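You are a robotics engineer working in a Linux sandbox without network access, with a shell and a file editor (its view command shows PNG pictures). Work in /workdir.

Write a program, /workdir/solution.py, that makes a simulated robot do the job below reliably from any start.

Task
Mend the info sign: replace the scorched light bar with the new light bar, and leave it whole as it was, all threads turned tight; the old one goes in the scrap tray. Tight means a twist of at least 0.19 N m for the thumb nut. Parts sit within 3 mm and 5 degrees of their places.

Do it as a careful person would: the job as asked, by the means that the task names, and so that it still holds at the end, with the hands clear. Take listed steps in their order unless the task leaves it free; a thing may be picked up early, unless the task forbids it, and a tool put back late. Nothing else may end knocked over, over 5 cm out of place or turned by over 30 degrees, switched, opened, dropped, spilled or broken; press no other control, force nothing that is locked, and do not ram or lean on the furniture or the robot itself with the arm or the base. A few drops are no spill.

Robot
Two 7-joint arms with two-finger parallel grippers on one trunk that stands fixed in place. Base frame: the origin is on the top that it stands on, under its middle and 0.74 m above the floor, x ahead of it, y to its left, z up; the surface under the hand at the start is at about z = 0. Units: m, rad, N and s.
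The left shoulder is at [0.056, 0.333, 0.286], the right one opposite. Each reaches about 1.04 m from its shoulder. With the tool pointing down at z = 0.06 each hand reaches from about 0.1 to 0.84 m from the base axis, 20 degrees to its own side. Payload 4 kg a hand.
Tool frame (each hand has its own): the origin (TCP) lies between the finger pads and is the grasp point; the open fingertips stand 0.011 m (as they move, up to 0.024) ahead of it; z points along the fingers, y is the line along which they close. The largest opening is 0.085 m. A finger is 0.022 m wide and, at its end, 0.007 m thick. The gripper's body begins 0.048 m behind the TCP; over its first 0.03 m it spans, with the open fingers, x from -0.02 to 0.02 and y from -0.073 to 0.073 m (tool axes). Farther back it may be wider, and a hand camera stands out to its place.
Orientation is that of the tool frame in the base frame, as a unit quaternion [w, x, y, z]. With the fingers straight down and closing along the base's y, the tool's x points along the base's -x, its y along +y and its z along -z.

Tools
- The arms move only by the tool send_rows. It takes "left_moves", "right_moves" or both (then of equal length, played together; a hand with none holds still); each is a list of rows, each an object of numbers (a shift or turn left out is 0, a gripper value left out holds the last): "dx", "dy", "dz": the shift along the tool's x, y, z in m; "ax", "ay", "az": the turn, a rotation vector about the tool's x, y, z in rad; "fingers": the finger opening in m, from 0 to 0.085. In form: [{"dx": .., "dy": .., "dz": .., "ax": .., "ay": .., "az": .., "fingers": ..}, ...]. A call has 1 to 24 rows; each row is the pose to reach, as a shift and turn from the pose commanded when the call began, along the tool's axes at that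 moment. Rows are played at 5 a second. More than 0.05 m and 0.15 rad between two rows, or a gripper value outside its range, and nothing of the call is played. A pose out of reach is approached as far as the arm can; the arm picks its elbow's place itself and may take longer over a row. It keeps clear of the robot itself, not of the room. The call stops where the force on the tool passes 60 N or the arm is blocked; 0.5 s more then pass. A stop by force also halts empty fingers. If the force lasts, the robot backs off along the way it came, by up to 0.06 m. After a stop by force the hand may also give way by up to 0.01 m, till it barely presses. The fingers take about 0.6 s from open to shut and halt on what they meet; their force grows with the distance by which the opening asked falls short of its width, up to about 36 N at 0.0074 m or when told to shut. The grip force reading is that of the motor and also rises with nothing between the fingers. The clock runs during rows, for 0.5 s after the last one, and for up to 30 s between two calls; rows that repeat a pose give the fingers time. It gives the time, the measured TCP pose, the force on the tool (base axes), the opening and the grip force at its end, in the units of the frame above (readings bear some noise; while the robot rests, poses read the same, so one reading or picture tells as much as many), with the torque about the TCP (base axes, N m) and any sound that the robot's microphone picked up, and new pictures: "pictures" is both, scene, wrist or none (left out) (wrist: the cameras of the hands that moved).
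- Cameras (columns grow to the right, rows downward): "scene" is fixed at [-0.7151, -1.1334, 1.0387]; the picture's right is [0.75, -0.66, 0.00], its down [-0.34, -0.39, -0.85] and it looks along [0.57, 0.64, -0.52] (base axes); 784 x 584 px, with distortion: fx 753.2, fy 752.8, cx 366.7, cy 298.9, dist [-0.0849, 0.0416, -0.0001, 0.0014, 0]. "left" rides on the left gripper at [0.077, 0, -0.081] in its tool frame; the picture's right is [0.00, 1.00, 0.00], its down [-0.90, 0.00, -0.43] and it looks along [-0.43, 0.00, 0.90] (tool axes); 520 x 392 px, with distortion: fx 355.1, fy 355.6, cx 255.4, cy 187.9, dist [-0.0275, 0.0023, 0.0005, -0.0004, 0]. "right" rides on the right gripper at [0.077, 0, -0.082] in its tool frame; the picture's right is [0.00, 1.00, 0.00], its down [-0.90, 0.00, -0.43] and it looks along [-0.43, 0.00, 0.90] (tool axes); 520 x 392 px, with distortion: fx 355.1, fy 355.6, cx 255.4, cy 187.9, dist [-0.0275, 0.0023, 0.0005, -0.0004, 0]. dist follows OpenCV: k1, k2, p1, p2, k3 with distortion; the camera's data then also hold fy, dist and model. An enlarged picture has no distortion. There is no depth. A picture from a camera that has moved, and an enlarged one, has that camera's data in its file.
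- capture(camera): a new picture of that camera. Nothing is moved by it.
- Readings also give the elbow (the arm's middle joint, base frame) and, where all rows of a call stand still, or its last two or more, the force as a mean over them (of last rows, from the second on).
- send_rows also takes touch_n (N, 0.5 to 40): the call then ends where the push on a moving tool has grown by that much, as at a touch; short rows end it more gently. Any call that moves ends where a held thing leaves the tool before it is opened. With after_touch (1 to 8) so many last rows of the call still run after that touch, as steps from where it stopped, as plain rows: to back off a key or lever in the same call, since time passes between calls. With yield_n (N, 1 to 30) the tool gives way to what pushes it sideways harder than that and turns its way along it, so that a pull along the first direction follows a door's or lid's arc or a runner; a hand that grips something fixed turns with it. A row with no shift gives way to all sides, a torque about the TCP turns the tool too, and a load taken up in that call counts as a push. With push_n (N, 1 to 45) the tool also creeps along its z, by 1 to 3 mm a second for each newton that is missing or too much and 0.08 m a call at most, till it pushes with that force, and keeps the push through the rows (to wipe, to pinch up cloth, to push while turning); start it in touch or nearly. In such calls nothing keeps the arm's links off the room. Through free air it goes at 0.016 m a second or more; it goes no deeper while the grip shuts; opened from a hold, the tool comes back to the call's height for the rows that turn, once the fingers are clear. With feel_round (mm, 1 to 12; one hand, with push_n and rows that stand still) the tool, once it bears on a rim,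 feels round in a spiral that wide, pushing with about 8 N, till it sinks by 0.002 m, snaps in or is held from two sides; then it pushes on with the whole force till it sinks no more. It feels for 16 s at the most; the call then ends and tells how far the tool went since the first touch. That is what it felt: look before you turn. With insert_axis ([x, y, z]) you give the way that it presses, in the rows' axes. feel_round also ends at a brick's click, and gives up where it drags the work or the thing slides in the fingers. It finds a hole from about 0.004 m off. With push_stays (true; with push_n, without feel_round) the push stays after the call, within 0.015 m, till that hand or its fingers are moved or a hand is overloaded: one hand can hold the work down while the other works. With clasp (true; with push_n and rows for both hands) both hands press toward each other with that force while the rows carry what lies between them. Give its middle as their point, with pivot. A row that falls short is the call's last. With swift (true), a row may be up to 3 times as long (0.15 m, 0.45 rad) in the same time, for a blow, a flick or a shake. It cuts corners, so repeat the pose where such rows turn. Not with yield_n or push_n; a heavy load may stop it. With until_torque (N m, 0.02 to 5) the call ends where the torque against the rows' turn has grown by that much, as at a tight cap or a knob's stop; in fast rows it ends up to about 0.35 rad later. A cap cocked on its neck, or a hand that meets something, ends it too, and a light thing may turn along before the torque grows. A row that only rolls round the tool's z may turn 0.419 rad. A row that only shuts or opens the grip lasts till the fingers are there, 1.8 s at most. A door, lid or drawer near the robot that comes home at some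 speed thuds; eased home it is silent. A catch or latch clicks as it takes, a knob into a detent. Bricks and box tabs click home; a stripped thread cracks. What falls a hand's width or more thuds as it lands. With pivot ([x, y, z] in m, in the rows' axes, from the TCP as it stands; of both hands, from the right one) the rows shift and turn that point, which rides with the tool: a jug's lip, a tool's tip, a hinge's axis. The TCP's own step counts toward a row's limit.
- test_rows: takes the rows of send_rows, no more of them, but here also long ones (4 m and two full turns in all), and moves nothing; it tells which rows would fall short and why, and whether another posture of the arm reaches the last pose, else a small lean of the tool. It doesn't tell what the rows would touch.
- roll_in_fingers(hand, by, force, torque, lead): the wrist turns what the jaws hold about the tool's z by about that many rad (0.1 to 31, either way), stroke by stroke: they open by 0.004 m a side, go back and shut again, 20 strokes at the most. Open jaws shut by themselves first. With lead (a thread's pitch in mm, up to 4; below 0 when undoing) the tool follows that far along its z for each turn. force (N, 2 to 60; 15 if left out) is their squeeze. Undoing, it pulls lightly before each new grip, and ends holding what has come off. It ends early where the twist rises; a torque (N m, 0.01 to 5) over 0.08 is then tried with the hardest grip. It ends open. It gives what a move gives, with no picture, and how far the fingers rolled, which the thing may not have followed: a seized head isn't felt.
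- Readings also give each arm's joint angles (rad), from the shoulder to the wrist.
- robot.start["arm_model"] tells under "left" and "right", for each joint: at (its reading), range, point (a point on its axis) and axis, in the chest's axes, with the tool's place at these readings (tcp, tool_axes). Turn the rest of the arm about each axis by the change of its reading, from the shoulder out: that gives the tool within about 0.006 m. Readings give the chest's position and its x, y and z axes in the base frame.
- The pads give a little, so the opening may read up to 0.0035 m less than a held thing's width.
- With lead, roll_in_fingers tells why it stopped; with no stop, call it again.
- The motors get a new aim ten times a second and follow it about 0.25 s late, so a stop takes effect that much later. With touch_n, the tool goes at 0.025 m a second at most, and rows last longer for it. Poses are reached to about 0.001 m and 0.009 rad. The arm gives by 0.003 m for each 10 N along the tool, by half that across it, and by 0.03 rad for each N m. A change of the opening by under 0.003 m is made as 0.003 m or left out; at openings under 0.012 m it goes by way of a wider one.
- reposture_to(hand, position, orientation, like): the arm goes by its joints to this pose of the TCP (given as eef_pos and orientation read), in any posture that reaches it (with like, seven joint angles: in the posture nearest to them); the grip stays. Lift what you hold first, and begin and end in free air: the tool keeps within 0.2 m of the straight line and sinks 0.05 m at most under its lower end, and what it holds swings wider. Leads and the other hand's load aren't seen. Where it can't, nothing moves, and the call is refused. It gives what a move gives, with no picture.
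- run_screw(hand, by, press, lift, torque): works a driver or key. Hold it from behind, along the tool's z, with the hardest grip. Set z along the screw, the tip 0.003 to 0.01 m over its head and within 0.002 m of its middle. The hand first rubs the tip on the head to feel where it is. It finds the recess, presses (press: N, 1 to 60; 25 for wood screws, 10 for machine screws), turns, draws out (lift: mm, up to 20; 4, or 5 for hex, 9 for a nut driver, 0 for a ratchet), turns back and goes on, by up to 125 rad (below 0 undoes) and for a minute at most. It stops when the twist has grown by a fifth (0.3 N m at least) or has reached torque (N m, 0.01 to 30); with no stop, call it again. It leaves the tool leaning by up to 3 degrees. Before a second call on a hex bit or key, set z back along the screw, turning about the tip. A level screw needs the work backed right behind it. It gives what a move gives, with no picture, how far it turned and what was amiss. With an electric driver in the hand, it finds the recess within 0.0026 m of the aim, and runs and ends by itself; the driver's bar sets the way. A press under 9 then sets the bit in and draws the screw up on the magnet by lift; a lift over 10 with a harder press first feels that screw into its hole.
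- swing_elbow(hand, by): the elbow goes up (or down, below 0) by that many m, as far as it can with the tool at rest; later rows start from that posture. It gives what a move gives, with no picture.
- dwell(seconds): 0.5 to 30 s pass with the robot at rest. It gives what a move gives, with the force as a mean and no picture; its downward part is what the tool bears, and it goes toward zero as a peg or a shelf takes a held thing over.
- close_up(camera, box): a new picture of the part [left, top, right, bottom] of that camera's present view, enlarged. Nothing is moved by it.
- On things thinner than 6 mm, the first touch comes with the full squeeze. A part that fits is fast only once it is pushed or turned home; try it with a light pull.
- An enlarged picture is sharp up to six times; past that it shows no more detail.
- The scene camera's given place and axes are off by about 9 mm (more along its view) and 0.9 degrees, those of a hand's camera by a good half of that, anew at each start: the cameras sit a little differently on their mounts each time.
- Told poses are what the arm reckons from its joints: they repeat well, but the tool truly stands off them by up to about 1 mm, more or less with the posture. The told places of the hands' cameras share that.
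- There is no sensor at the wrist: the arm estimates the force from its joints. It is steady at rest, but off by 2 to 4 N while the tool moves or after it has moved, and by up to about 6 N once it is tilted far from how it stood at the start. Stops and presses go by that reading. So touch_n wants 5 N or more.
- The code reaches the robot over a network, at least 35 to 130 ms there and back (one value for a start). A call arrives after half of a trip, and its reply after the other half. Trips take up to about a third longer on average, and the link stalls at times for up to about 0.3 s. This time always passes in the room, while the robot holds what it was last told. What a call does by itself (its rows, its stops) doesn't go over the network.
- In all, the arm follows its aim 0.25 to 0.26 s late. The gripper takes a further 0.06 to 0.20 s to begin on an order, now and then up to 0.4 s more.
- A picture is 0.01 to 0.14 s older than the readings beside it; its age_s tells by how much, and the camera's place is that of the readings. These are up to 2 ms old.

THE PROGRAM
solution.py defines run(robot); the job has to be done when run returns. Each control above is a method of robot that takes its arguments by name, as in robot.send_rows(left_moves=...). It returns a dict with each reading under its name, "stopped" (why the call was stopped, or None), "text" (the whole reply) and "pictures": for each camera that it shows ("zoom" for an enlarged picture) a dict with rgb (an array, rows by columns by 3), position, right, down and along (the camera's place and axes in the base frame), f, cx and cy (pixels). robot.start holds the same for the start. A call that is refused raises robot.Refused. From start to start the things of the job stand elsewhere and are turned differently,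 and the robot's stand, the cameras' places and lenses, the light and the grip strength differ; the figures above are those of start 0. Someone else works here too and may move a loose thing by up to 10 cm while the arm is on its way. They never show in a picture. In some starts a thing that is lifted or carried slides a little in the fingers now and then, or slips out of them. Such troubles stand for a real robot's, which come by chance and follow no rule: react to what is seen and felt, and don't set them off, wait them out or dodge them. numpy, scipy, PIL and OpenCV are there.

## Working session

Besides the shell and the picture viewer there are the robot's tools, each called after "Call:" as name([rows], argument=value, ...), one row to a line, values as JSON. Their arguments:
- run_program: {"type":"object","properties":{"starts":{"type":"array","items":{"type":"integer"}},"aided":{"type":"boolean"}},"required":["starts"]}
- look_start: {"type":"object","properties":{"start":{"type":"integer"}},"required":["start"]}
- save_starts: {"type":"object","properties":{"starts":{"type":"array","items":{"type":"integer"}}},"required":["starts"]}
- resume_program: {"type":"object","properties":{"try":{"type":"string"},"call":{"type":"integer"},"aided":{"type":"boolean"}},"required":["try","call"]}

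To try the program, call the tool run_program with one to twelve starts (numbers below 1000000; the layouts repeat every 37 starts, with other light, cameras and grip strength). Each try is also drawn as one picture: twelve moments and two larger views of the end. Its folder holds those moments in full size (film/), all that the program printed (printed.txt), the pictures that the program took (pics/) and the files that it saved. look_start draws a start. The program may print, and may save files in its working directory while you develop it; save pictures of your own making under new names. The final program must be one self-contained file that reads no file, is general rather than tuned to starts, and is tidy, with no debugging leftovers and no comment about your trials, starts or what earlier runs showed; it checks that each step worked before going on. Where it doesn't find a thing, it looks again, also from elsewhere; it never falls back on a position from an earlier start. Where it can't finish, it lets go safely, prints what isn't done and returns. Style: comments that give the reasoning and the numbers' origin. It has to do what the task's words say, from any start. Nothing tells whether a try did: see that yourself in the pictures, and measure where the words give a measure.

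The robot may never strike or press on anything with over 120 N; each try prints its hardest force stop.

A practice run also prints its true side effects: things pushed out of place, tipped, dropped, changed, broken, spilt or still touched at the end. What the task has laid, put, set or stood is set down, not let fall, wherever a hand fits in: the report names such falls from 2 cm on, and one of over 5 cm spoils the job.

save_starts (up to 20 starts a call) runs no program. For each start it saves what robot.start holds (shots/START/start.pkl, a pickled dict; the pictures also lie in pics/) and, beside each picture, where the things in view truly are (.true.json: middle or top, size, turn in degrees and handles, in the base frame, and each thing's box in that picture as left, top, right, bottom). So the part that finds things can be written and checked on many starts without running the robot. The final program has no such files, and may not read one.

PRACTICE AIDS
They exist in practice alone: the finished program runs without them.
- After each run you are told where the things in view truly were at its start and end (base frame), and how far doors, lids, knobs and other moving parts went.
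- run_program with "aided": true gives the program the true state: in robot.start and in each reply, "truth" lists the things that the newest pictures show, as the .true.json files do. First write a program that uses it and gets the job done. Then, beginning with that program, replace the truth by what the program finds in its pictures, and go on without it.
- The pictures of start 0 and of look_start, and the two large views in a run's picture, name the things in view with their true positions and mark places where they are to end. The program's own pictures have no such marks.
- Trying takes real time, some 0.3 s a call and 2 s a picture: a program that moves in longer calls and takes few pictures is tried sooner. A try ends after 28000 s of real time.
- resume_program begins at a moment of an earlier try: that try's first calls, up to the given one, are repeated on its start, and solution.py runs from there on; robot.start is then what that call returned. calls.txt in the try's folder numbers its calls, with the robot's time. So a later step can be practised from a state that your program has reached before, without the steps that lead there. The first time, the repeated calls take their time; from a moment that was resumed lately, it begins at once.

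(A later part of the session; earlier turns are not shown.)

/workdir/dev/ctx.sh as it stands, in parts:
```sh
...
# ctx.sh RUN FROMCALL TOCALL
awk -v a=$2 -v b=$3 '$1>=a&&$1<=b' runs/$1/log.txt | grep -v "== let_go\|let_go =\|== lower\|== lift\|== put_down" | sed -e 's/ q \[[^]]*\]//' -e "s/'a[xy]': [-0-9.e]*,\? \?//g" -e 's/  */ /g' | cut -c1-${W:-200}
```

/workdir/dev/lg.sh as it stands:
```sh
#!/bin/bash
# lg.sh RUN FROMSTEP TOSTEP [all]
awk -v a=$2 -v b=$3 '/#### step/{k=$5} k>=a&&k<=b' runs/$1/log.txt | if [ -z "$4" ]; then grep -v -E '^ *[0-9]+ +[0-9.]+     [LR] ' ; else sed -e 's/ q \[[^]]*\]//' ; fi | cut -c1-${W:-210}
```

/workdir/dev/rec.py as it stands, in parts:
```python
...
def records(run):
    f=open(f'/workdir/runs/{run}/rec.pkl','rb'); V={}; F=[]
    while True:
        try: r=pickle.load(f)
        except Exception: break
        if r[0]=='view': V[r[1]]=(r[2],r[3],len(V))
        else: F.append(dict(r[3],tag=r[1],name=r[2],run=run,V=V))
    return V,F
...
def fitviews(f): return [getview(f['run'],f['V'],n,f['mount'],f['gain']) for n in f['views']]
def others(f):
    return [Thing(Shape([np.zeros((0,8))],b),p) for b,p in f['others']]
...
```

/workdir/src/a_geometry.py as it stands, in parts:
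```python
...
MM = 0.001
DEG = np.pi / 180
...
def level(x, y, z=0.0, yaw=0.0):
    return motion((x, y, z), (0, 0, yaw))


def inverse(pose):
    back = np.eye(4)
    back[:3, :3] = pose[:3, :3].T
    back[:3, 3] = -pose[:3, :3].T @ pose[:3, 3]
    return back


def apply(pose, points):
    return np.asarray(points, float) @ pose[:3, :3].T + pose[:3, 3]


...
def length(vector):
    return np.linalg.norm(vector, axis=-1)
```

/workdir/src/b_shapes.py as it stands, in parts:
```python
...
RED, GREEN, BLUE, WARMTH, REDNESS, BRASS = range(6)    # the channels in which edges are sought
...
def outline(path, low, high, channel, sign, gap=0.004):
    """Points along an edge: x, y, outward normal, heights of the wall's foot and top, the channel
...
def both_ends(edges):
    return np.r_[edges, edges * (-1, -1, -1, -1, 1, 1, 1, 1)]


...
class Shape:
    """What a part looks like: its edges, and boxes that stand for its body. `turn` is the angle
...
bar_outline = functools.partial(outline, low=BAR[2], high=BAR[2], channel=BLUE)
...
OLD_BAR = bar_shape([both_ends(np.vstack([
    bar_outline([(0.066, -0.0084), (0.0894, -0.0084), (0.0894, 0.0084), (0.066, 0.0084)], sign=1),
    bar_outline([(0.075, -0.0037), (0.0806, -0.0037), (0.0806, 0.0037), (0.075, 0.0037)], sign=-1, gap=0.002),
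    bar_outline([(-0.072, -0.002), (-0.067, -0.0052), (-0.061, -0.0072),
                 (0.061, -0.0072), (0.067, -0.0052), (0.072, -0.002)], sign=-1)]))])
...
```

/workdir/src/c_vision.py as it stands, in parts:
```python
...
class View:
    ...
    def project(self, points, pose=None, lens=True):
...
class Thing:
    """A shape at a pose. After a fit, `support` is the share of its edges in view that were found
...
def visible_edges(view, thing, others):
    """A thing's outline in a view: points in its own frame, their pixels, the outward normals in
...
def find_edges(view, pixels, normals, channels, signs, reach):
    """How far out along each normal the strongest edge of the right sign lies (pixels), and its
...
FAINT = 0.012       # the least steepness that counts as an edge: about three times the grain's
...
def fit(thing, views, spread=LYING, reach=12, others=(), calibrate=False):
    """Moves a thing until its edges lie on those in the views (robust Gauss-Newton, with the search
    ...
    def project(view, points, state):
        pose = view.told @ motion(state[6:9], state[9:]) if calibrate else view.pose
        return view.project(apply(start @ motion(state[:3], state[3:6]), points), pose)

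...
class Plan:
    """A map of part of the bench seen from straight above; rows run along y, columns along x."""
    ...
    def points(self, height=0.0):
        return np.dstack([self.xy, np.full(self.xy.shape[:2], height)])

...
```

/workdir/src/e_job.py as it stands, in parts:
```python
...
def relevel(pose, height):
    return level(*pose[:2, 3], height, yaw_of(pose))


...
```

```bash
cd /workdir && cat dev/hooks.py dev/lib.py dev/fake.py dev/t7.py; nproc; free -g
```

```text
# ================================================================ development hooks
import pickle as _pk, os as _os, time as _time, traceback as _tb
np.set_printoptions(precision=2, suppress=True, linewidth=200)
_log = open('log.txt', 'w', buffering=1); _rec = open('rec.pkl', 'wb'); _S = dict(n=0, t=0, truth=[], k=0, job=None)
def _say(*a): print('%4d %6.1f' % (_S['n'], _S['t']), *a, file=_log)
def _fmt(T):
    if T[2, 2] < 0: T = T @ np.diag([-1., 1, -1, 1])
    return '(%.1f %.1f %.1f | %.2f %.2f %.2f)' % (*T[:3, 3] * 1000, T[2, 1] / DEG, -T[2, 0] / DEG, yaw_of(T) / DEG)
class _Proxy:
    def __init__(s, r): s.r = r; s.start = r.start; s.Refused = r.Refused
    def __getattr__(s, name):
        def call(**k):
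            try: r = getattr(s.r, name)(**k)
            except s.r.Refused as e: _S['n'] += 1; _say('REFUSED', name, e, k); raise
            _S['n'] += 1; _S['t'] = r.get('time_s', _S['t'])
            if r.get('truth'): t = r['truth']; _S['truth'] = t['things'] if isinstance(t, dict) else t
            if name in ('capture', 'close_up'): return r
            h = k.get('hand') or ('left' if 'left_moves' in k else 'right'); rows = k.get(h + '_moves')
            w, x, y, z = r[h + '_orientation']; T = motion(r[h + '_eef_pos'], Rotation.from_quat([x, y, z, w]).as_rotvec())
            extra = [l for l in r['text'].split('\n') if l and 'joints allow' not in l and not l.startswith(('stopped in', 'left_', 'right_', 'chest', 'time_s', 'truth'))]
            _say('   ', h[0].upper(), name[:4], '' if not rows else '%dx%s' % (len(rows), {a: round(b, 4) for a, b in rows[-1].items() if abs(b) > 5e-5 or a == 'fingers'}),
                 {a: b for a, b in k.items() if a not in ('left_moves', 'right_moves', 'hand', 'position', 'orientation', 'like')} or '', '->', _fmt(T), 'F', np.array(r[h + '_contact_force']), 'Tz', r[h + '_wrist_torque'][2], 'w', r[h + '_grip_width'],
                 'q', np.array(r[h + '_joint angles']), ('STOP ' + r['stopped'][:110]) if r['stopped'] else '', ('TEXT %s' % extra) if extra else '')
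            return r
        return call
def _draw(view, things, others):
    im = cv2.resize(np.clip(view.rgb * view.camera.gain * 255, 0, 255).astype(np.uint8), None, fx=1.5, fy=1.5, interpolation=cv2.INTER_CUBIC)
    for t in things:
        P, px, n, ch, sg = visible_edges(view, t, others)
        if len(P):
            d, st = find_edges(view, px, n, ch, sg, 2 * t.shape.slack)
            for p, dd, ss in zip(px, d, st):
                cv2.circle(im, tuple(np.round(((p + .5) * 1.5 - .5) * 16).astype(int).tolist()), 16, (0, 255, 0) if ss > FAINT and abs(dd) < 1.2 * t.shape.slack else (255, 0, 0), -1, cv2.LINE_AA, 4)
    return im[:, :, ::-1]
_look = Arm.look
def _look2(s):
    v = _look(s); v.n = _S['n']; _S['last'] = v
    _pk.dump(('view', v.n, s.name, dict(told=v.told, focal=v.focal, centre=v.centre, dist=v.dist, tool=v.tool, opening=v.opening, truth=_S['truth'])), _rec); _rec.flush()
    return v
Arm.look = _look2
_NAMES = {'sign': 'sign housing', 'frame': 'sign frame', 'face': 'sign face', 'new bar': 'new light bar', 'scorched bar': 'scorched light bar'}
def _true(name, pose):
    c = [t for t in _S['truth'] if t['name'] == _NAMES.get(name, name) and 'centre' in t]
    if not c: return ''
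    t = min(c, key=lambda t: length(t['centre'] - pose[:3, 3])); return 'TRUE %s z%s y%s t%s' % (np.round(np.array(t['centre'][:2]) * 1000), round(t['foot_top_z'][0] * 1000), t['yaw'], t['tilt'])
_fit = fit; _fits = []
def fit(thing, views, spread=LYING, reach=12, others=(), calibrate=False):
    start = thing.pose; _fit(thing, views, spread, reach, others, calibrate); _fits.append((thing, start, views, spread, others))
    if calibrate: _say('calibrate', len(views), _fmt(thing.pose), 's%.2f n%d' % (thing.support, thing.seen), 'mount', step_between(np.eye(4), views[0].camera.mount) * ([1000] * 3 + [1 / DEG] * 3), _true('sign', thing.pose))
    return thing
_os.makedirs('ov', exist_ok=True)
def _report(tag, name):
    if not _fits: return
    t, start, views, spread, others = max(_fits, key=lambda f: merit(f[0])); k = len(_fits); _fits.clear(); v = views[-1]
    _say(tag, name, _fmt(t.pose), 'd', step_between(start, t.pose) * ([1000] * 3 + [1 / DEG] * 3), 's%.2f n%d' % (t.support, t.seen), 'fits', k, _true(name, t.pose))
    cv2.imwrite('ov/%04d_%s_%s.jpg' % (v.n, tag, name.replace(' ', '')), _draw(v, [t], others), [cv2.IMWRITE_JPEG_QUALITY, 80])
    _pk.dump(('fit', tag, name, dict(edges=t.shape.edges.astype('f4'), boxes=t.shape.boxes, start=start, pose=t.pose, views=[w.n for w in views], spread=spread, support=t.support, seen=t.seen, mount=v.camera.mount, gain=v.camera.gain, others=[(o.shape.boxes, o.pose) for o in others])), _rec); _rec.flush()
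def _wrap(name, namer=None):
    f = getattr(Job, name)
    def g(s, *a, **k):
        if namer: _fits.clear()
        else: _say('==', name, *[getattr(x, 'name', '') for x in a])
        try: r = f(s, *a, **k)
        except Trouble as e:
            if not getattr(e, 'said', 0): e.said = 1; _say('TROUBLE', e)
            raise
        finally:
            if namer: _report(name, namer(*a))
        if not namer and r is not None:
            _say('  ', name, '=', *[getattr(x, 'name', None) or (_fmt(x) if np.shape(x) == (4, 4) else round(float(x), 4) if np.isscalar(x) else '') for x in (r if isinstance(r, (tuple, list)) else [r])])
        return r
    setattr(Job, name, g)
_wrap('measure', lambda t, *a: t.name); _wrap('check_hold', lambda a, *v: a.load.name if a.load else '')
for _n in 'get_bearings calibrate identify find tell_bars_apart choose close_in lift lower let_go put_down park_load take_out scrap fit_in plan_strokes is_loose unscrew start_thread twist_borne screw_on withdraw right_up'.split():
    if hasattr(Job, _n): _wrap(_n)
_refit = Job.refit
def _refit2(s, thing, views, spread, start=None, reach=12):
    if reach != 12: _fits.clear()
    r = _refit(s, thing, views, spread, start, reach)
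    if reach != 12: _report('close', thing.name)
    return r
Job.refit = _refit2
_cand = Job.candidates
def _cand2(s, *a, **k):
    r = _cand(s, *a, **k); _say('candidates', *['%s s%.2f n%d' % (_fmt(t.pose), t.support, t.seen) for t in r]); return r
Job.candidates = _cand2
def _state(job):
    things = {n: (t.pose, t.rest, t.lost, getattr(t, 'inside', None), getattr(t, 'seat', None)) for n, t in enumerate([job.sign, job.tray, *job.parts])}
    return dict(things=things, leaflet=job.room.leaflet and job.room.leaflet.pose, lay_by=job.lay_by and job.lay_by.pose, bench=None if job.bench is None else np.packbits(job.bench),
                arms=[(a.camera.mount, a.camera.gain, a.pose, a.joints, a.opening) for a in job.arms])
_carry = Job.carry_out
def _carry2(s, step):
    _S['job'] = s; _S['k'] += 1
    if _S['k'] <= _RESUME.get('k', 0) - 1: return True
    if _S['k'] > _RESUME.get('until', 99): return True
    if _S['k'] == _RESUME.get('k'):
        st = _RESUME['state']; s.room.leaflet = Thing(LEAFLET, st['leaflet']); s.lay_by = Thing(FRAME, st['lay_by']); s.bench = np.unpackbits(st['bench'])[:BENCH.xy[..., 0].size].reshape(BENCH.xy.shape[:2]) > 0
        for n, t in enumerate([s.sign, s.tray, *s.parts]): t.pose, t.rest, t.lost, t.inside, t.seat = st['things'][n]
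        for a, x in zip(s.arms, st['arms']): a.camera.mount, a.camera.gain, a.pose, a.joints, a.opening = x
    _say('#### step', _S['k'], 'cpu %.0f' % _time.process_time()); _pk.dump(_state(s), open('state_%d.pkl' % _S['k'], 'wb'))
    r = _carry(s, step)
    if _S['k'] == 1 and s.bench is not None: cv2.imwrite('bench.png', s.bench.T[::-1, ::-1].astype(np.uint8) * 255)
    return r
Job.carry_out = _carry2
_run = run
TRIES = 3
def run(robot):
    p = _Proxy(robot); _S['n'] = _RESUME.get('call', 0)
    if _RESUME.get('k'):
        p.start = {h + k: v for h in ('left', 'right') for k, v in {'_orientation': [0, 0, 1, 0], '_eef_pos': [0, 0, 0], '_joint angles': [0] * 7, '_contact_force': [0] * 3, '_wrist_torque': [0] * 3, '_grip_width': 0.085}.items()}
    try: _run(p)
    except Exception: _say('CRASH', _tb.format_exc()); print(_tb.format_exc()[-1200:])
    _say('END cpu %.0f' % _time.process_time())
import glob,sys,time
for _f in sorted(glob.glob('/workdir/src/*.py')): exec(compile(open(_f).read(),_f,'exec'))
sys.path.insert(0,'/workdir/dev')
from lst import load,sheet
def mkview(s,cam):
    T=np.eye(4); T[:3,:3]=s['R']; T[:3,3]=s['p']; return View(s,cam,T,s['w'])
def true(S,name):
    for s in S:
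        t=s['truth']; t=t['things'] if isinstance(t,dict) else t
        for x in t or []:
            if x['name']==name: return level(*x['centre'][:2],0,np.radians(x['yaw']))
def draw(view,things,scale=2,others=()):
    im=np.clip(view.rgb*view.camera.gain*255,0,255).astype(np.uint8); im=cv2.resize(im,None,fx=scale,fy=scale,interpolation=cv2.INTER_CUBIC)
    m=cv2.resize(view.clear,None,fx=scale,fy=scale,interpolation=0); im[(m-cv2.erode(m,None))>0]=(255,0,255)
    for t in things:
        P,px,n,ch,sg=visible_edges(view,t,[o for o in list(things)+list(others) if o is not t])
        if not len(P): continue
        d,st=find_edges(view,px,n,ch,sg,2)
        for p,nn,dd,ss in zip(px,n,d,st):
            ok=ss>FAINT and abs(dd)<1.2
            cv2.circle(im,tuple(np.round(((p+.5)*scale-.5)*16).astype(int)),int(8*scale+4),(0,255,0) if ok else (255,0,0),-1,cv2.LINE_AA,4)
    return im
def fmt(T): 
    return '(%.1f %.1f %.1f | %.2f %.2f %.2f)'%(*T[:3,3]*1000,*(T[2,1]/DEG,-T[2,0]/DEG),yaw_of(T)/DEG)
"kinematics-only dry run of the job on all layouts"
from lib import *
from plan import layouts
LAY=layouts(); np.set_printoptions(precision=2,suppress=True,linewidth=200)
class Fake:
    class Refused(Exception): pass
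    def __init__(s,d): s.start=d; s.t=0; s.notes=[]; s.width=0.025; s.job=None
    def arm(s,n): return s.job.arms[n=='right']
    def reply(s,a,T,q,w,stopped=None):
        x,y,z,ww=Rotation.from_matrix(T[:3,:3]).as_quat(); n=a.name
        return {n+'_eef_pos':T[:3,3],n+'_orientation':[ww,x,y,z],n+'_joint angles':q,n+'_contact_force':[0,0,0],n+'_wrist_torque':[0,0,s.t*0.3],n+'_grip_width':w,'stopped':stopped}
    def reposture_to(s,hand,position,orientation,like):
        a=s.arm(hand); w,x,y,z=orientation; s.t+=abs(np.array(like)-a.joints).max()/0.33+1
        return s.reply(a,motion(position,Rotation.from_quat([x,y,z,w]).as_rotvec()),like,a.opening)
    def send_rows(s,left_moves=None,right_moves=None,**o):
        a=s.arm('left' if left_moves else 'right'); rows=left_moves or right_moves; w=a.opening; assert len(rows)<=24; s.t+=0.2*len(rows)+0.5
        for r in rows:
            v=[r.get(k,0) for k in ROW_KEYS]; T=a.pose@motion(v[:3],v[3:]); w=r.get('fingers',w) or s.width
            q=a.postures(T)[0]
            if (JOINT_ENDS-abs(q)).min()<0 or q[3]<0.03: s.t>6 and s.notes.append(f'LIMIT {a.name} {q}')
        st=None
        if o.get('touch_n')==6: T=raised(T,0.008+(0.006 if a.load.shape is NUT and T[2,3]>0.05 else 0)); st='touch'
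        return s.reply(a,T,a.postures(T)[0],w,st)
Arm.look=lambda s:None
_route=Arm.route
def route(s,g):
    try: r=_route(s,g)
    except Trouble:
        print('route',s.name,fmt(s.pose),fmt(g),s.joints,s.postures(g),'load',s.load and fmt(s.load.pose),'leaf',fmt(s.room.leaflet.pose))
        balls=hand_balls(s.opening)
        if s.load: c=apply(s.hold,s.load.shape.corners()); balls=np.r_[balls,np.c_[c,np.zeros(len(c))]]
        print(1000*s.clearance(np.linspace(s.joints,s.postures(g)[0],20),balls,s.other.joints,floor=0.068)); raise
    if len(r)>2: s.robot.notes.append(f'via{len(r)-2}')
    return r
Arm.route=route
class J(Job):
    def get_bearings(s):
        s.survey(0.45); T=s.truth
        P=lambda n: level(*T[n]['centre'][:2],0,T[n]['yaw']*DEG)
        s.room.leaflet=Thing(LEAFLET,P('repair leaflet')@level(0,-0.0965))
        s.move_sign(P('sign housing')); s.tray.pose=P('scrap tray'); s.new_bar.pose=P('new light bar') if 'new light bar' in T else level(0.155,-0.609,0,-70*DEG)
        for a in s.arms[::-1]:
            c=s.sign.pose[:3,3]+RIM_Z*UP; n=(len(s.look_round(c,0.32,3,[a])),len(s.look_round(c,0.15,3,[a])))
            if n!=(3,3): s.r.notes.append(f'cal {a.name} {n}')
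        x,y=np.moveaxis(BENCH.xy,-1,0)
        s.bench=((x>0)&(y>-0.29)&(y<0.45)) if s.st==11 else ((x>0)&(y>s.sign.pose[1,3]-0.78)&(y<max(0.42,s.sign.pose[1,3]+0.41)))
        s.bench&=apply(inverse(s.room.leaflet.pose),BENCH.points())[...,1]<0.09
        for t in (s.tray,s.new_bar):
            if not s.look_at(t.pose[:3,3],0.2): s.r.notes.append('NOLOOK '+t.name)
        s.lay_by=Thing(FRAME,s.choose_spot(s.frame)[2])
    def measure(s,t,v): pass
    def check_hold(s,a,v): pass
    def refit(s,t,*a): t.support=1; return t
    def tell_bars_apart(s):
        ys=np.roll(SLOT_YS,s.st)
        for b,y in zip([s.old_bar,*s.good_bars],ys): b.seat=b.inside=level(0,y,SLOT_Z)
        s.new_bar.seat=s.old_bar.seat; s.move_sign(s.sign.pose)
    def close_in(s,arm,part,hold):
        s.r.width=part.width; super().close_in(arm,part,hold)
        s.r.notes.append('%s:%s%s'%(part.name.split()[0][:5],arm.name[0].upper(),'' if 'bar' not in part.name else '(t%d)'%round(np.arccos(-hold[2,2])/DEG)))
    def plan_strokes(s,n):
        r=super().plan_strokes(n)
        if r[2]-r[1]<3.9: s.r.notes.append('sweep%.1f'%(r[2]-r[1]))
        return r
    def choose(s,*a,**k):
        r=super().choose(*a,**k); s.r.notes.append('c%.1f'%r[0]); return r
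for st in (map(int,sys.argv[1:]) if len(sys.argv)>1 else range(37)):
    r=Fake(LAY[st][0]); j=J(r); j.r=r; r.job=j; j.truth=LAY[st][1]; j.st=st; t0=time.time(); ok=True
    for name,step in j.steps():
        try: step()
        except Trouble as e: r.notes.append(f'FAIL {name}: {e}'); break
    print(st,'sim %.0f cpu %.0f'%(r.t,time.time()-t0),' '.join(r.notes),flush=True)
from rec import *
rows=[]
for run,tag in (('025_start0','scorched bar'),('025_start3','scorched bar'),('025_start0','new bar')):
    V,F=records(run)
    for f in F:
        if f['name']==tag and (f['support']>0.3):
            v=fitviews(f)[-1]
            P=Plan((-0.1,-0.016),(0.1,0.016),0.000125); px=v.project(apply(f['pose'],P.points(0.015))).astype(np.float32)
            im=cv2.remap(v.rgb*v.camera.gain,px,None,cv2.INTER_CUBIC); im=np.clip(im*255,0,255).astype(np.uint8)
            for x in range(-100,101,10): cv2.line(im,(800+8*x,0),(800+8*x,14),(255,0,0),1)
            for y in (-9,9): cv2.line(im,(0,128+8*y),(60,128+8*y),(255,0,0),1)
            cv2.putText(im,f'{run} {v.n}',(10,250),0,0.6,(0,255,0),1); rows.append(im)
print(len(rows)); cv2.imwrite('dev/m.jpg',np.vstack([rows[i] for i in (0,2,3,5,6,7,9)])[:,:,::-1])
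2
               total        used        free      shared  buff/cache   available
Mem:               3           0           3           0           0           3
Swap:              0           0           0
```

```bash
cd /workdir && W=190 dev/lg.sh 027_start17 7 7 | head -70
```

```text
 199  513.1 #### step 7 cpu 15
 199  513.1 == scrap
 201  516.5 measure scrap tray (426.2 -378.1 -0.0 | -0.00 -0.00 94.71) d [ 1.13 -0.56 -0.   -0.   -0.   -0.  ] s1.00 n124 fits 1 TRUE [ 426. -378.] z0 y-85.0 t0
 201  516.5 == choose scorched bar 
 201  516.5    choose = 0.2048 right (20.0 -0.0 28.0 | 0.00 -0.00 180.00) (426.2 -378.1 4.0 | 0.00 0.00 -85.29)
 201  516.5 == close_in right scorched bar 
 203  523.0 measure sign (279.7 -65.7 0.4 | -0.06 -0.02 -36.80) d [-0.46 -0.01  0.38 -0.06 -0.02  0.04] s0.89 n372 fits 1 TRUE [280. -65.] z0 y-37.0 t0
 203  523.0 measure scorched bar (280.0 -66.0 5.6 | 0.00 -0.02 -36.82) d [ 0.49 -0.03  0.2   0.   -0.02 -0.02] s0.97 n120 fits 1 TRUE [280. -65.] z5 y-37.0 t0
 205  524.2 measure scorched bar (280.1 -66.0 6.8 | 0.00 -0.03 -36.82) d [ 0.09 -0.    1.38  0.   -0.03 -0.  ] s0.94 n219 fits 1 TRUE [280. -65.] z5 y-37.0 t0
 208  528.9 == lift right scorched bar
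 209  528.9 check_hold scorched bar (280.0 -65.9 7.4 | 0.00 0.34 -36.78) d [-0.16  0.03  0.62 -0.    0.36  0.03] s0.87 n54 fits 1 TRUE [280. -65.] z5 y-37.0 t0
 210  530.2 == put_down right  scrap tray
 210  530.2 == lower right  scrap tray
 213  534.7 check_hold scorched bar (426.3 -378.4 85.3 | 0.06 0.37 -85.51) d [ 0.   -0.    0.35  0.    0.47 -0.13] s0.81 n50 fits 1 TRUE [ 427. -378.] z82 y-86.0 t0
 213  534.7 measure scrap tray (425.2 -379.0 0.0 | -0.00 0.00 95.26) d [-0.81  1.1   0.   -0.    0.    0.55] s0.95 n52 fits 1 TRUE [ 426. -378.] z0 y-85.0 t0
 215  538.2 check_hold scorched bar (424.6 -378.4 16.5 | -0.10 0.51 -84.43) d [ 0.06 -0.02  0.49  0.    0.13  0.03] s0.82 n51 fits 1 TRUE [ 425. -378.] z12 y-85.0 t0
 215  538.2 measure scrap tray (424.6 -379.1 0.0 | -0.00 -0.00 95.66) d [-0.03  0.57  0.   -0.   -0.    0.4 ] s0.76 n28 fits 1 TRUE [ 426. -378.] z0 y-85.0 t0
 216  540.6    lower = 0.0034
 216  540.6 TROUBLE something lies under the scorched bar
 216  540.6 == park_load right
 216  540.6 == put_down right 
 216  540.6 == lower right  
 219  544.6 check_hold scorched bar (440.9 -629.9 84.1 | 0.19 0.20 -149.88) d [-8.18  0.44  6.28 -0.   16.19  0.06] s0.72 n49 fits 43 TRUE [ 440. -630.] z81 y-150.0 t1
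 221  548.8 check_hold scorched bar (438.9 -629.4 12.9 | -0.31 0.98 -149.85) d [ 1.33 -0.01  0.84  0.    0.88  0.04] s0.73 n48 fits 43 TRUE [ 439. -629.] z8 y-150.0 t1
 222  551.8    lower = 0.0025
 222  551.8 == let_go right
 228  556.5    let_go =  
 228  556.5 measure scorched bar (439.8 -630.8 1.3 | -0.00 0.02 -150.06) d [ 1.73  0.93  1.33  0.    0.02 -0.29] s0.81 n184 fits 1 TRUE [ 440. -630.] z0 y-150.0 t0
 228  556.5 == scrap
 230  558.4 measure scrap tray (425.9 -379.2 0.0 | -0.00 0.00 94.87) d [-0.29 -1.19  0.   -0.    0.   -0.79] s1.00 n124 fits 1 TRUE [ 426. -378.] z0 y-85.0 t0
 230  558.4 == choose scorched bar 
 230  558.4    choose = 0.0581 right (-20.0 0.0 28.0 | 0.00 -0.00 0.00) (425.9 -379.2 4.0 | 0.00 -0.00 -85.13)
 230  558.4 == close_in right scorched bar 
 233  568.3 measure scorched bar (439.5 -630.7 0.0 | 0.00 -0.00 -150.06) d [ 0.29 -0.23  0.03  0.   -0.    0.01] s0.95 n118 fits 1 TRUE [ 440. -630.] z0 y-150.0 t0
 235  569.4 measure scorched bar (439.5 -630.8 0.8 | 0.00 -0.02 -150.05) d [ 0.04  0.06  0.84  0.   -0.02  0.01] s0.92 n214 fits 1 TRUE [ 440. -630.] z0 y-150.0 t0
 238  574.1 == lift right scorched bar
 239  574.1 check_hold scorched bar (438.5 -631.4 1.7 | -0.00 -0.47 -149.96) d [ 1.13  0.03  0.82 -0.   -0.45  0.09] s0.79 n52 fits 1 TRUE [ 440. -631.] z0 y-150.0 t0
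 240  575.3 == put_down right  scrap tray
 240  575.3 == lower right  scrap tray
 243  578.9 check_hold scorched bar (425.0 -378.0 86.4 | -0.00 -0.76 -85.12) d [-0.82 -0.3   1.36  0.   -0.56 -0.04] s0.85 n58 fits 1 TRUE [ 426. -377.] z83 y-85.0 t0
 243  578.9 measure scrap tray (425.9 -379.6 0.0 | 0.00 -0.00 95.31) d [-0.4  -0.01  0.    0.   -0.    0.44] s0.95 n53 fits 1 TRUE [ 426. -378.] z0 y-85.0 t0
 245  582.4 check_hold scorched bar (425.7 -379.0 16.3 | -0.03 0.01 -84.78) d [ 0.22 -0.32  0.68  0.   -0.28 -0.07] s0.86 n56 fits 1 TRUE [ 426. -379.] z11 y-85.0 t1
 245  582.4 measure scrap tray (426.0 -379.6 -0.0 | -0.00 0.00 94.78) d [ 0.06 -0.09 -0.   -0.    0.   -0.53] s0.92 n33 fits 1 TRUE [ 426. -378.] z0 y-85.0 t0
 246  584.8    lower = 0.0034
 246  584.8 TROUBLE something lies under the scorched bar
 246  584.8 == park_load right
 246  584.8 == put_down right 
 246  584.8 == lower right  
 249  588.5 check_hold scorched bar (439.1 -631.2 82.6 | 0.11 -0.95 -149.84) d [ 1.14  0.94 -1.85 -0.   -0.92  0.12] s0.84 n53 fits 1 TRUE [ 441. -630.] z74 y-150.0 t3
 251  592.0 check_hold scorched bar (440.1 -630.1 11.7 | -0.15 0.21 -149.63) d [-0.1  -0.19 -0.73  0.    0.37  0.07] s0.83 n55 fits 1 TRUE [ 442. -629.] z2 y-150.0 t4
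 252  594.4    lower = 0.0018
 252  594.4 == let_go right
 258  598.7    let_go =  
 258  598.7 measure scorched bar (441.6 -629.5 1.0 | 0.00 -0.02 -149.89) d [-0.79 -0.23  0.99 -0.   -0.02 -0.12] s0.93 n212 fits 1 TRUE [ 442. -629.] z0 y-150.0 t0
 258  598.7 == scrap
 260  601.3 measure scrap tray (424.8 -378.3 -0.0 | -0.00 -0.00 94.60) d [ 1.4   1.1  -0.   -0.   -0.   -0.18] s1.00 n124 fits 1 TRUE [ 426. -378.] z0 y-85.0 t0
 260  601.3 == choose scorched bar 
 260  601.3    choose = 0.0577 right (-20.0 0.0 28.0 | 0.00 -0.00 0.00) (424.8 -378.3 4.0 | 0.00 0.00 -85.40)
 260  601.3 == close_in right scorched bar 
 262  603.9 measure scorched bar (441.3 -629.6 -0.0 | 0.00 0.01 -149.88) d [ 0.37 -0.03 -0.04  0.    0.01  0.01] s0.94 n116 fits 1 TRUE [ 442. -629.] z0 y-150.0 t0
 264  605.0 measure scorched bar (441.5 -629.5 0.9 | -0.00 -0.01 -149.89) d [-0.22 -0.04  0.87 -0.   -0.01 -0.01] s0.94 n217 fits 1 TRUE [ 442. -629.] z0 y-150.0 t0
 267  609.5 == lift right scorched bar
 268  609.5 check_hold scorched bar (439.5 -630.9 0.7 | 0.00 -1.37 -150.03) d [ 2.4   0.21 -0.13 -0.   -1.36 -0.14] s0.82 n56 fits 1 TRUE [ 441. -630.] z0 y-150.0 t0
 269  610.7 == put_down right  scrap tray
 269  610.7 == lower right  scrap tray
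 272  614.5 check_hold scorched bar (424.1 -377.1 86.8 | -0.23 0.68 -85.48) d [-1.21 -0.3   2.26  0.    0.61 -0.01] s0.82 n56 fits 1 TRUE [ 424. -377.] z82 y-86.0 t2
 272  614.5 measure scrap tray (426.0 -380.3 0.0 | 0.00 -0.00 95.48) d [-2.17 -1.03  0.    0.   -0.    0.87] s0.81 n44 fits 1 TRUE [ 426. -378.] z0 y-85.0 t0
 274  618.0 check_hold scorched bar (426.4 -380.3 17.2 | 0.25 -0.20 -84.55) d [-0.15  0.34  0.57 -0.   -0.37 -0.04] s0.86 n57 fits 1 TRUE [ 427. -380.] z12 y-85.0 t1
 274  618.0 TROUBLE the scrap tray isn't where it was
 274  618.0 measure scrap tray (424.9 -380.4 -0.0 | -0.00 0.00 94.67) d [ 0.02  1.12 -0.    0.    0.   -0.8 ] s0.50 n18 fits 1 TRUE [ 426. -378.] z0 y-85.0 t0
```

```bash
cd /workdir && cat > dev/t10.py <<'E'
from rec import *
rows=[]; 
for run in ('027_start17','027_start0','027_start3','027_start20','027_start11'):
    V,F=records(run)
    fs=[f for f in F if f['name']=='scorched bar']
    for f in fs[1:3]:
        v=fitviews(f)[-1]; pose=relevel(fs[0]['pose'],fs[0]['start'][2,3])
        P=Plan((-0.1,-0.012),(0.1,0.012),0.0001); px=v.project(apply(pose,P.points(0.015))).astype(np.float32)
        im=cv2.remap(v.rgb*v.camera.gain,px,None,cv2.INTER_CUBIC); im=np.clip(im*255,0,255).astype(np.uint8)
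        for x in range(-100,101,10): cv2.line(im,(1000+10*x,0),(1000+10*x,14),(255,0,0),1)
        for y in (-9,-7,7,9): 
            for x in range(0,2000,200): cv2.line(im,(x,120+10*y),(x+20,120+10*y),(0,255,0),1)
        cv2.putText(im,f'{run} {v.n}',(10,235),0,0.6,(0,255,0),1); rows.append(im[::-1,::-1] if apply(inverse(pose),v.pose[:3,3])[0]<0 else im)
cv2.imwrite('dev/m.jpg',np.vstack(rows[:8])[:,:,::-1])
E
cd dev && python t10.py 2>&1 | tail -3; cd ..; ls -la dev/m.jpg; ls dev/dev 2>/dev/null; sed -i "s#'dev/m.jpg'#'/workdir/dev/m.jpg'#" dev/t10.py && python dev/t10.py
```

```text
-rw-r--r-- 1 agent agent 579806 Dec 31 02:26 dev/m.jpg
```

View /workdir/dev/m.jpg

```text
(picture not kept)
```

```bash
cd /workdir && cat > dev/t11.py <<'E'
from rec import *
G={'side':bar_outline([(0.066,-0.0084),(0.088,-0.0084)],sign=1,gap=.002),'side2':bar_outline([(0.088,0.0084),(0.066,0.0084)],sign=1,gap=.002),
 'end':bar_outline([(0.0894,-0.007),(0.0894,0.007)],sign=1,gap=.002),
 'ledS':np.r_[bar_outline([(0.075,-0.0037),(0.079,-0.0037)],sign=-1,gap=.001),bar_outline([(0.079,0.0037),(0.075,0.0037)],sign=-1,gap=.001)],
 'ledE':bar_outline([(0.0806,-0.002),(0.0806,0.002)],sign=-1,gap=.001),
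 'led2S':np.r_[outline([(0.053,-0.0037),(0.057,-0.0037)],.015,.015,RED,-1,.001),outline([(0.057,0.0037),(0.053,0.0037)],.015,.015,RED,-1,.001)],
 'led2E':outline([(0.0586,-0.002),(0.0586,0.002)],.015,.015,RED,-1,.001),
 'led2I':outline([(0.0514,0.002),(0.0514,-0.002)],.015,.015,RED,-1,.001),
 'burn':np.r_[bar_outline([(0.0,-0.0072),(0.058,-0.0072)],sign=-1),bar_outline([(0.058,0.0072),(0.0,0.0072)],sign=-1)],
 'tap1':np.r_[bar_outline([(0.061,-0.0072),(0.067,-0.0052)],sign=-1,gap=.002),bar_outline([(0.067,0.0052),(0.061,0.0072)],sign=-1,gap=.002)],
 'tap2':np.r_[bar_outline([(0.067,-0.0052),(0.072,-0.002)],sign=-1,gap=.002),bar_outline([(0.072,0.002),(0.067,0.0052)],sign=-1,gap=.002)]}
G['side']=np.r_[G['side'],G.pop('side2')]
print(list(G))
for run in ('027_start17','027_start0','027_start3','027_start20','027_start11','025_start0','025_start3'):
    V,F=records(run)
    fs=[f for f in F if f['name']=='scorched bar']
    for f in fs[:3]:
        v=fitviews(f)[-1]; pose=relevel(fs[0]['pose'],fs[0]['start'][2,3])
        t=fit(Thing(OLD_BAR,pose),[v],np.array([5*MM,5*MM,.01*MM,.01*DEG,.01*DEG,2*DEG]),others=others(f)); pose=t.pose
        if apply(inverse(pose),v.pose[:3,3])[0]<0: pose=pose@level(0,0,0,np.pi)
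        o=[]
        for k,e in G.items():
            for ee in (e,both_ends(e)[len(e):]):
                th=Thing(Shape([ee],OLD_BAR.boxes),pose); P,px,n,ch,sg=visible_edges(v,th,others(f))
                if not len(P): o.append('    -'); continue
                d,st=find_edges(v,px,n,ch,sg,3); 
                nn=ee[[np.argmin(length(ee[:,:2]-p[:2])) for p in P],2:4]
                sc=np.sum((v.project(apply(pose,P+MM*np.c_[nn,0*nn[:,0]]))-px)*n,1)
                ok=st>FAINT; o.append('%5.2f'%np.median((d/sc)[ok]) if ok.any() else '    x')
            o.append('|')
        print(run[4:].ljust(8),v.n,*o)
E
python dev/t11.py
```

```text
['side', 'end', 'ledS', 'ledE', 'led2S', 'led2E', 'led2I', 'burn', 'tap1', 'tap2']
start17  203  0.27  0.06 |  0.04 -0.33 |  0.03  0.07 | -0.27  0.28 |  0.08  0.44 | -0.26  0.32 |  0.33 -0.07 |  0.08  0.00 |  0.46  0.52 |  0.74  1.04 |
start17  205  0.22 -0.00 |  0.05     - |  0.06  0.03 | -0.31     - |  0.13  0.24 | -0.23  0.32 |  0.25  0.16 |  0.20  0.18 |  0.44  0.56 |  0.73  1.02 |
start17  209  0.11     - |  0.02     - |  0.07     - | -0.16     - |  0.06     - | -0.19     - |  0.23     - |  0.18  0.20 |  0.48     - |  0.81     - |
start0   213  0.20  0.11 |  0.02 -0.02 |  0.04 -0.10 | -0.59  0.35 |  0.39  0.03 | -0.49  0.48 |  0.38 -0.28 |  0.03 -0.10 |  0.32  0.36 |  0.69  1.06 |
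start0   215  0.08  0.04 |  0.02     - |  0.02 -0.03 | -0.45  0.35 |  0.09  0.07 | -0.39  0.47 |  0.31 -0.14 |  0.10 -0.01 |  0.32  0.52 |  0.70  1.05 |
start0   219  0.06     - | -0.00     - |  0.00     - | -0.35     - |  0.10     - | -0.26     - |  0.31     - |  0.14  0.09 |  0.39     - |  0.77     - |
start3   209  0.23  0.10 |  0.14 -0.45 |  0.06 -0.00 | -0.23  0.21 |  0.61  0.03 | -0.16  0.38 |  0.20  0.02 |  0.04 -0.02 |  0.48  0.42 |  0.88  0.95 |
start3   211  0.17  0.02 |  0.05     - |  0.03  0.01 | -0.32  0.16 |  0.13  0.05 | -0.22  0.18 |  0.28 -0.04 |  0.18  0.08 |  0.46  0.39 |  0.82  0.92 |
start3   215  0.10     - |  0.01     - |  0.02     - | -0.36     - |  0.11     - | -0.31     - |  0.32     - |  0.22  0.09 |  0.45     - |  0.77     - |
start20  208  0.15  0.07 |  0.02 -0.14 |  0.09  0.11 | -0.45  0.71 |  0.17  0.02 | -0.45  0.74 |  0.54 -0.20 |  0.04  0.01 |  0.49  0.66 |  0.78  1.20 |
start20  210  0.15 -0.01 | -0.01 -0.34 |  0.01 -0.03 | -0.57  0.62 |  0.19  0.09 | -0.51  0.68 |  0.54 -0.14 |  0.17  0.09 |  0.44  0.74 |  0.65  1.14 |
start20  214 -0.03     - |  0.02     - |  0.08     - | -0.21     - |  0.17     - | -0.13     - |  0.08     - |  0.06  0.14 |  0.53     - |  0.73     - |
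start11  204  0.29  0.05 |     - -0.45 |  0.06  0.13 |  0.01  0.33 |  0.30  0.06 |  0.06  0.29 | -0.07  0.01 |  0.23  0.04 |  0.49  0.42 |  1.01  0.94 |
start11  206  0.26 -0.08 |  0.00 -0.19 |  0.05 -0.02 | -0.43  0.59 |  0.15  0.07 | -0.37  0.61 |  0.36 -0.31 |  0.15  0.10 |  0.37  0.58 |  0.71  1.13 |
start11  210  0.33     - | -0.00     - |  0.04     - | -0.45     - |  0.07  0.05 | -0.42  0.92 |  0.50 -0.61 |  0.20  0.13 |  0.42  0.49 |  0.75     - |
start0   201  0.21  0.12 |  0.00 -0.08 | -0.02 -0.22 | -0.53  0.51 |  0.42 -0.15 | -0.43  0.57 |  0.46 -0.32 |  0.03 -0.13 |  0.27  0.34 |  0.66  1.09 |
start0   256     -     - |     -     - |     -     - |     -     - |     -     - |     -     - |     -     - |     -     - |     -     - |     -     - |
start0   258     -     - |     -     - |     -     - |     -     - |     -     - |     -     - |     -     - |     -     - |     -     - |     -     - |
start3   199  0.20  0.07 |  0.11 -0.37 | -0.09 -0.05 | -0.29  0.29 |  0.24  0.09 | -0.23  0.33 |  0.25 -0.07 |  0.04 -0.02 |  0.49  0.45 |  0.84  0.99 |
```

```bash
cd /workdir && for r in runs/02[3-7]_*; do [ -f $r/log.txt ] && grep -H -B7 "slipped" $r/log.txt | grep -v "== \|choose" | sed -e 's/ q \[[^]]*\]//' -e "s/'a[xy]': [-0-9.e]*,\? \?//g" -e 's/  */ /g' | cut -c6-260; done; cat runs/027_start11/printed.txt; ls runs/027_start11 runs/027_start11/film
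```

```text
027_start11/log.txt- 238 573.3 L send 1x{'fingers': 0.0} -> (737.5 -67.7 30.1 | -0.09 -23.31 -76.29) F [-1.2 -2. -1.1] Tz 0.18 w 0.018 
027_start11/log.txt- 239 573.3 check_hold new bar (744.9 -97.4 0.2 | -0.00 0.08 103.39) d [-0.71 0.23 0.62 -0. -0.01 -0.19] s0.96 n109 fits 3 TRUE [745. -98.] z0 y103.0 t0
027_start11/log.txt- 240 574.6 L send 1x{'dx': -0.0053, 'dz': -0.0119} {'touch_n': 8} -> (737.5 -67.5 43.2 | -0.09 -23.31 -76.29) F [-0.4 -1.8 -0.8] Tz 0.1 w 0.018 
027_start11/log.txt- 241 575.5 L send 2x{'dx': -0.0292, 'dy': -0.0001, 'dz': -0.0656} -> (736.9 -67.5 115.1 | -0.14 -23.21 -76.39) F [-0.5 -0.9 -2.7] Tz 0.13 w 0.018 
027_start11/log.txt- 242 578.5 L repo -> (497.6 -96.9 115.9 | 0.14 -23.46 -107.39) F [-0.7 -2.3 -1.6] Tz 0.23 w 0.0 STOP stopped (left hand): the held thing left the tool; the commanded pose is now the measured one TEXT ['stopped (left hand): the held thi
027_start11/log.txt: 242 578.5 TROUBLE the new bar slipped out of the fingers
027_start17/log.txt- 136 406.6 check_hold thumb nut (164.4 22.3 54.1 | -0.02 -0.00 -37.26) d [ 0.13 -0.06 -0.02 0. -0. 0. ] s0.97 n38 fits 1 TRUE [164. 23.] z54 y99.0 t1
027_start17/log.txt- 137 407.9 R send 1x{'dz': -0.014} {'touch_n': 8} -> (164.4 22.1 101.3 | 0.13 -0.10 -12.97) F [-0.4 0.3 -2. ] Tz -0.02 w 0.0248 
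027_start17/log.txt- 138 408.8 R send 1x{'dz': -0.0169} -> (164.0 21.9 118.3 | 0.13 -0.10 -12.97) F [-0.9 0.6 -1.7] Tz -0.04 w 0.0224 
027_start17/log.txt- 139 409.6 R repo -> (163.9 21.9 118.0 | 0.01 -0.11 -12.97) F [-0.9 0.6 -1.6] Tz -0.04 w 0.0 STOP stopped (right hand): the held thing left the tool; the commanded pose is now the measured one TEXT ['stopped (right hand): the held thin
027_start17/log.txt: 139 409.6 TROUBLE the thumb nut slipped out of the fingers
027_start25/log.txt- 132 379.9 L send 1x{'dy': 0.0001, 'dz': -0.014} {'touch_n': 8} -> (233.6 19.0 100.9 | 0.20 0.16 -128.56) F [-0.3 -1. -1.5] Tz -0.02 w 0.0248 
027_start25/log.txt- 133 380.8 L send 1x{'dy': 0.0001, 'dz': -0.0176} -> (233.5 18.4 118.7 | 0.26 0.00 -128.56) F [ 0. 0.5 -1.6] Tz 0.11 w 0.0248 
027_start25/log.txt- 134 385.3 L repo -> (243.3 67.7 200.4 | 0.00 0.00 133.84) F [-0.1 0.7 -2.6] Tz -0.08 w 0.0248 
027_start25/log.txt- 135 387.2 L repo -> (434.0 44.1 132.0 | 0.47 -0.47 151.62) F [ 0.5 -0.9 -0.1] Tz -0.04 w 0.0 STOP stopped (left hand): the held thing left the tool; the commanded pose is now the measured one TEXT ['heard: thud', 'stopped (left hand):
027_start25/log.txt: 135 387.2 TROUBLE the thumb nut slipped out of the fingers
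Trying again: the new bar slipped out of the fingers.
Trying again: the new bar wasn't found.
Trying again: the new bar wasn't found.
Not done: fit the new bar; fit the face; fit the frame; screw a thumb nut tight; screw a thumb nut tight; clear the hands.
runs/027_start11:
bench.png
calls.txt
film
film.png
log.txt
ov
pics
printed.txt
rec.pkl
solution.py
state_1.pkl
state_2.pkl
state_3.pkl
state_4.pkl
state_5.pkl
state_6.pkl
state_7.pkl
state_8.pkl

runs/027_start11/film:
00_0s.png
01_37s.png
02_65s.png
03_111s.png
04_168s.png
05_244s.png
06_308s.png
07_434s.png
08_599s.png
09_782s.png
10_868s.png
11_987s.png
```

```bash
cd /workdir && W=220 dev/lg.sh 027_start11 8 8 | head -60
```

```text
 225  549.0 #### step 8 cpu 14
 225  549.0 == fit_in new bar
 225  549.0 == choose new bar 
 225  549.0    choose = 1.4027 left (29.8 -0.0 30.4 | 0.00 -23.30 180.00) (473.1 -122.8 5.3 | -0.11 -0.09 70.63)
 228  562.4 measure sign (472.4 -122.6 0.3 | 0.05 0.11 70.57) d [-0.1   0.7   0.3   0.05  0.11 -0.06] s0.84 n256 fits 1 TRUE [ 473. -124.] z0 y70.0 t0
 230  563.5 measure sign (472.3 -122.9 0.2 | 0.07 0.05 70.60) d [-0.25 -0.03  0.25  0.07  0.05  0.03] s0.84 n534 fits 1 TRUE [ 473. -124.] z0 y70.0 t0
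 230  563.5 == close_in left new bar 
 233  567.7 measure new bar (744.8 -96.4 -0.1 | -0.00 -0.01 103.61) d [-0.53  0.6  -0.05  0.   -0.01  0.18] s1.00 n112 fits 3 TRUE [746. -97.] z0 y103.0 t0
 235  568.8 measure new bar (744.9 -96.6 -0.4 | -0.00 0.09 103.58) d [-0.25 -0.12 -0.43  0.    0.09 -0.03] s1.00 n240 fits 3 TRUE [746. -97.] z0 y103.0 t0
 238  573.3 == lift left new bar
 239  573.3 check_hold new bar (744.9 -97.4 0.2 | -0.00 0.08 103.39) d [-0.71  0.23  0.62 -0.   -0.01 -0.19] s0.96 n109 fits 3 TRUE [745. -98.] z0 y103.0 t0
 240  574.6 == lower left  sign
 242  578.5 TROUBLE the new bar slipped out of the fingers
 244  581.1 == find new bar
 253  605.0 == identify new bar   
 253  605.0 candidates (431.7 -107.2 0.2 | -0.00 -0.01 70.52) s1.00 n129 (519.4 -138.0 0.3 | -0.00 -0.01 70.48) s1.00 n129 (461.1 -23.6 0.0 | 0.00 -0.00 70.80) s0.50 n65 (328.5 25.6 0.0 | 0.00 -0.00 59.86) s0.29 n37
 253  605.0 candidates (529.6 -147.5 39.9 | -0.00 0.00 70.65) s0.71 n91 (448.9 -123.1 39.9 | -0.00 0.00 70.83) s0.69 n89 (501.7 -227.4 39.9 | -0.00 0.00 71.04) s0.44 n57 (510.3 -20.1 40.0 | -0.00 0.00 160.47) s0.35 n45
 258  621.9 close new bar (540.4 -119.5 50.7 | -0.01 -1.43 71.46) d [ 7.96 -0.92 10.84 -0.   -1.44  0.81] s0.30 n78 fits 3 TRUE [ 499. -127.] z5 y70.0 t90
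 265  639.9 close new bar (445.3 -113.3 58.2 | 0.07 5.26 72.33) d [ 8.04  6.58 18.26 -0.    5.27  1.5 ] s0.23 n60 fits 3 TRUE [ 499. -127.] z5 y70.0 t90
 272  659.2 close new bar (503.6 -220.4 50.6 | -0.01 -0.34 70.78) d [ 7.27  0.44 10.63 -0.01 -0.34 -0.26] s0.21 n54 fits 3 TRUE [ 499. -127.] z5 y70.0 t90
 279  678.3 close new bar (513.6 -17.3 18.4 | -0.00 -1.98 160.00) d [ -2.22  -3.66 -21.58  -0.01  -1.98  -0.46] s0.33 n60 fits 3 TRUE [ 499. -127.] z5 y70.0 t90
 279  678.3 TROUBLE the new bar wasn't found
 296  723.2 == identify new bar   
 296  723.2 candidates (328.9 23.8 0.0 | -0.00 -0.00 59.81) s0.29 n38 (785.0 543.5 0.0 | 0.00 -0.00 -1.99) s0.37 n48 (259.7 566.3 0.0 | 0.00 0.00 0.21) s0.47 n60 (430.4 -104.8 0.2 | -0.00 -0.03 70.59) s0.99 n128
 296  723.2 candidates (719.8 518.0 40.0 | 0.00 0.00 178.05) s0.39 n50 (261.7 538.9 39.9 | -0.00 -0.00 0.28) s0.47 n60 (359.0 539.2 39.9 | -0.00 -0.00 0.14) s0.47 n60 (804.5 515.0 40.0 | -0.00 0.00 -2.21) s0.36 n47
 303  746.9 close new bar (260.0 552.4 0.3 | -0.20 1.95 -11.44) d [  0.32 -13.88   0.23   0.     1.96 -11.65] s0.09 n22 fits 3 TRUE [ 499. -127.] z5 y70.0 t90
 307  759.4 close new bar (283.7 540.0 39.3 | -0.00 -0.07 0.26) d [ 0.03  0.98 -0.61 -0.   -0.07 -0.02] s0.11 n29 fits 3 TRUE [ 499. -127.] z5 y70.0 t90
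 311  772.5 close new bar (337.3 537.8 33.5 | 0.00 1.19 0.56) d [ 0.32 -1.33 -6.47 -0.    1.19  0.42] s0.13 n34 fits 3 TRUE [ 499. -127.] z5 y70.0 t90
 314  781.7 close new bar (719.8 519.9 40.0 | -0.00 -0.02 -179.81) d [ 0.07 -1.83 -0.03  0.   -0.02  2.14] s0.21 n27 fits 3 TRUE [ 499. -127.] z5 y70.0 t90
 314  781.7 TROUBLE the new bar wasn't found
 314  781.7 == find new bar
 321  806.9 == identify new bar   
 321  806.9 candidates (431.8 -108.4 0.3 | 0.00 0.01 70.60) s1.00 n129 (519.5 -139.4 0.3 | 0.00 0.01 70.54) s1.00 n129 (523.1 -16.4 -0.1 | 0.00 -0.00 160.36) s0.41 n53 (329.0 25.4 0.0 | 0.00 -0.00 59.83) s0.29 n37
 321  806.9 candidates (522.7 -166.5 39.9 | -0.00 -0.00 70.79) s0.65 n84 (448.4 -124.0 39.9 | -0.00 0.00 70.75) s0.70 n90 (549.2 -90.9 39.9 | -0.00 -0.00 70.42) s0.55 n71 (442.2 -38.9 40.0 | 0.00 -0.00 70.52) s0.50 n65
 329  829.3 close new bar (440.4 -123.7 54.0 | 0.00 1.26 71.15) d [-2.43  7.64 14.09 -0.    1.26  0.4 ] s0.23 n60 fits 3 TRUE [ 499. -127.] z5 y70.0 t90
 336  849.4 close new bar (514.4 -190.9 44.7 | -0.01 -4.63 70.88) d [-3.76 -0.24  4.75 -0.01 -4.63  0.09] s0.26 n68 fits 3 TRUE [ 499. -127.] z5 y70.0 t90
 340  861.8 close new bar (543.8 -107.1 51.7 | -0.01 -0.04 70.63) d [ 4.93 -0.31 11.73 -0.01 -0.04  0.21] s0.34 n89 fits 3 TRUE [ 499. -127.] z5 y70.0 t90
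 347  880.1 close new bar (427.2 -54.1 50.6 | -0.01 -0.03 70.64) d [ 2.67  9.02 10.63 -0.01 -0.03  0.12] s0.33 n85 fits 3 TRUE [ 499. -127.] z5 y70.0 t90
 347  880.1 TROUBLE the new bar wasn't found
 364  924.3 == identify new bar   
 364  924.3 candidates (744.5 545.8 0.0 | -0.00 0.00 -1.81) s0.36 n46 (328.5 23.6 0.0 | -0.00 -0.00 59.82) s0.30 n39 (279.3 566.5 0.0 | 0.00 0.00 0.16) s0.47 n60 (430.5 -104.8 0.2 | -0.00 -0.04 70.60) s0.99 n128
 364  924.3 candidates (765.3 517.1 40.0 | 0.00 0.00 177.90) s0.37 n48 (365.3 539.2 39.9 | -0.00 -0.00 0.12) s0.47 n60 (262.7 539.0 39.9 | -0.00 0.00 0.28) s0.47 n60 (848.7 513.9 40.0 | 0.00 0.00 177.73) s0.35 n44
 371  947.8 close new bar (254.6 557.5 5.1 | 0.24 -2.55 -10.67) d [ -2.77  -8.86   5.06   0.    -2.57 -10.83] s0.08 n21 fits 3 TRUE [ 499. -127.] z5 y70.0 t90
 375  961.0 close new bar (343.2 537.6 33.2 | 0.00 1.33 0.54) d [-44.06  -1.56  -6.75  -0.     1.33   0.41] s0.12 n31 fits 3 TRUE [ 499. -127.] z5 y70.0 t90
 379  972.8 close new bar (261.3 538.7 37.3 | -0.00 -0.31 0.95) d [-1.4  -0.32 -2.63 -0.   -0.31  0.68] s0.12 n32 fits 3 TRUE [ 499. -127.] z5 y70.0 t90
 382  983.3 close new bar (770.4 507.2 53.6 | -0.06 -3.33 -179.99) d [-5.51  9.73 13.63  0.   -3.33  2.12] s0.45 n58 fits 3 TRUE [ 499. -127.] z5 y70.0 t90
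 382  983.3 TROUBLE the new bar wasn't found
 382  983.3 == withdraw
 383  987.1 END cpu 27
```

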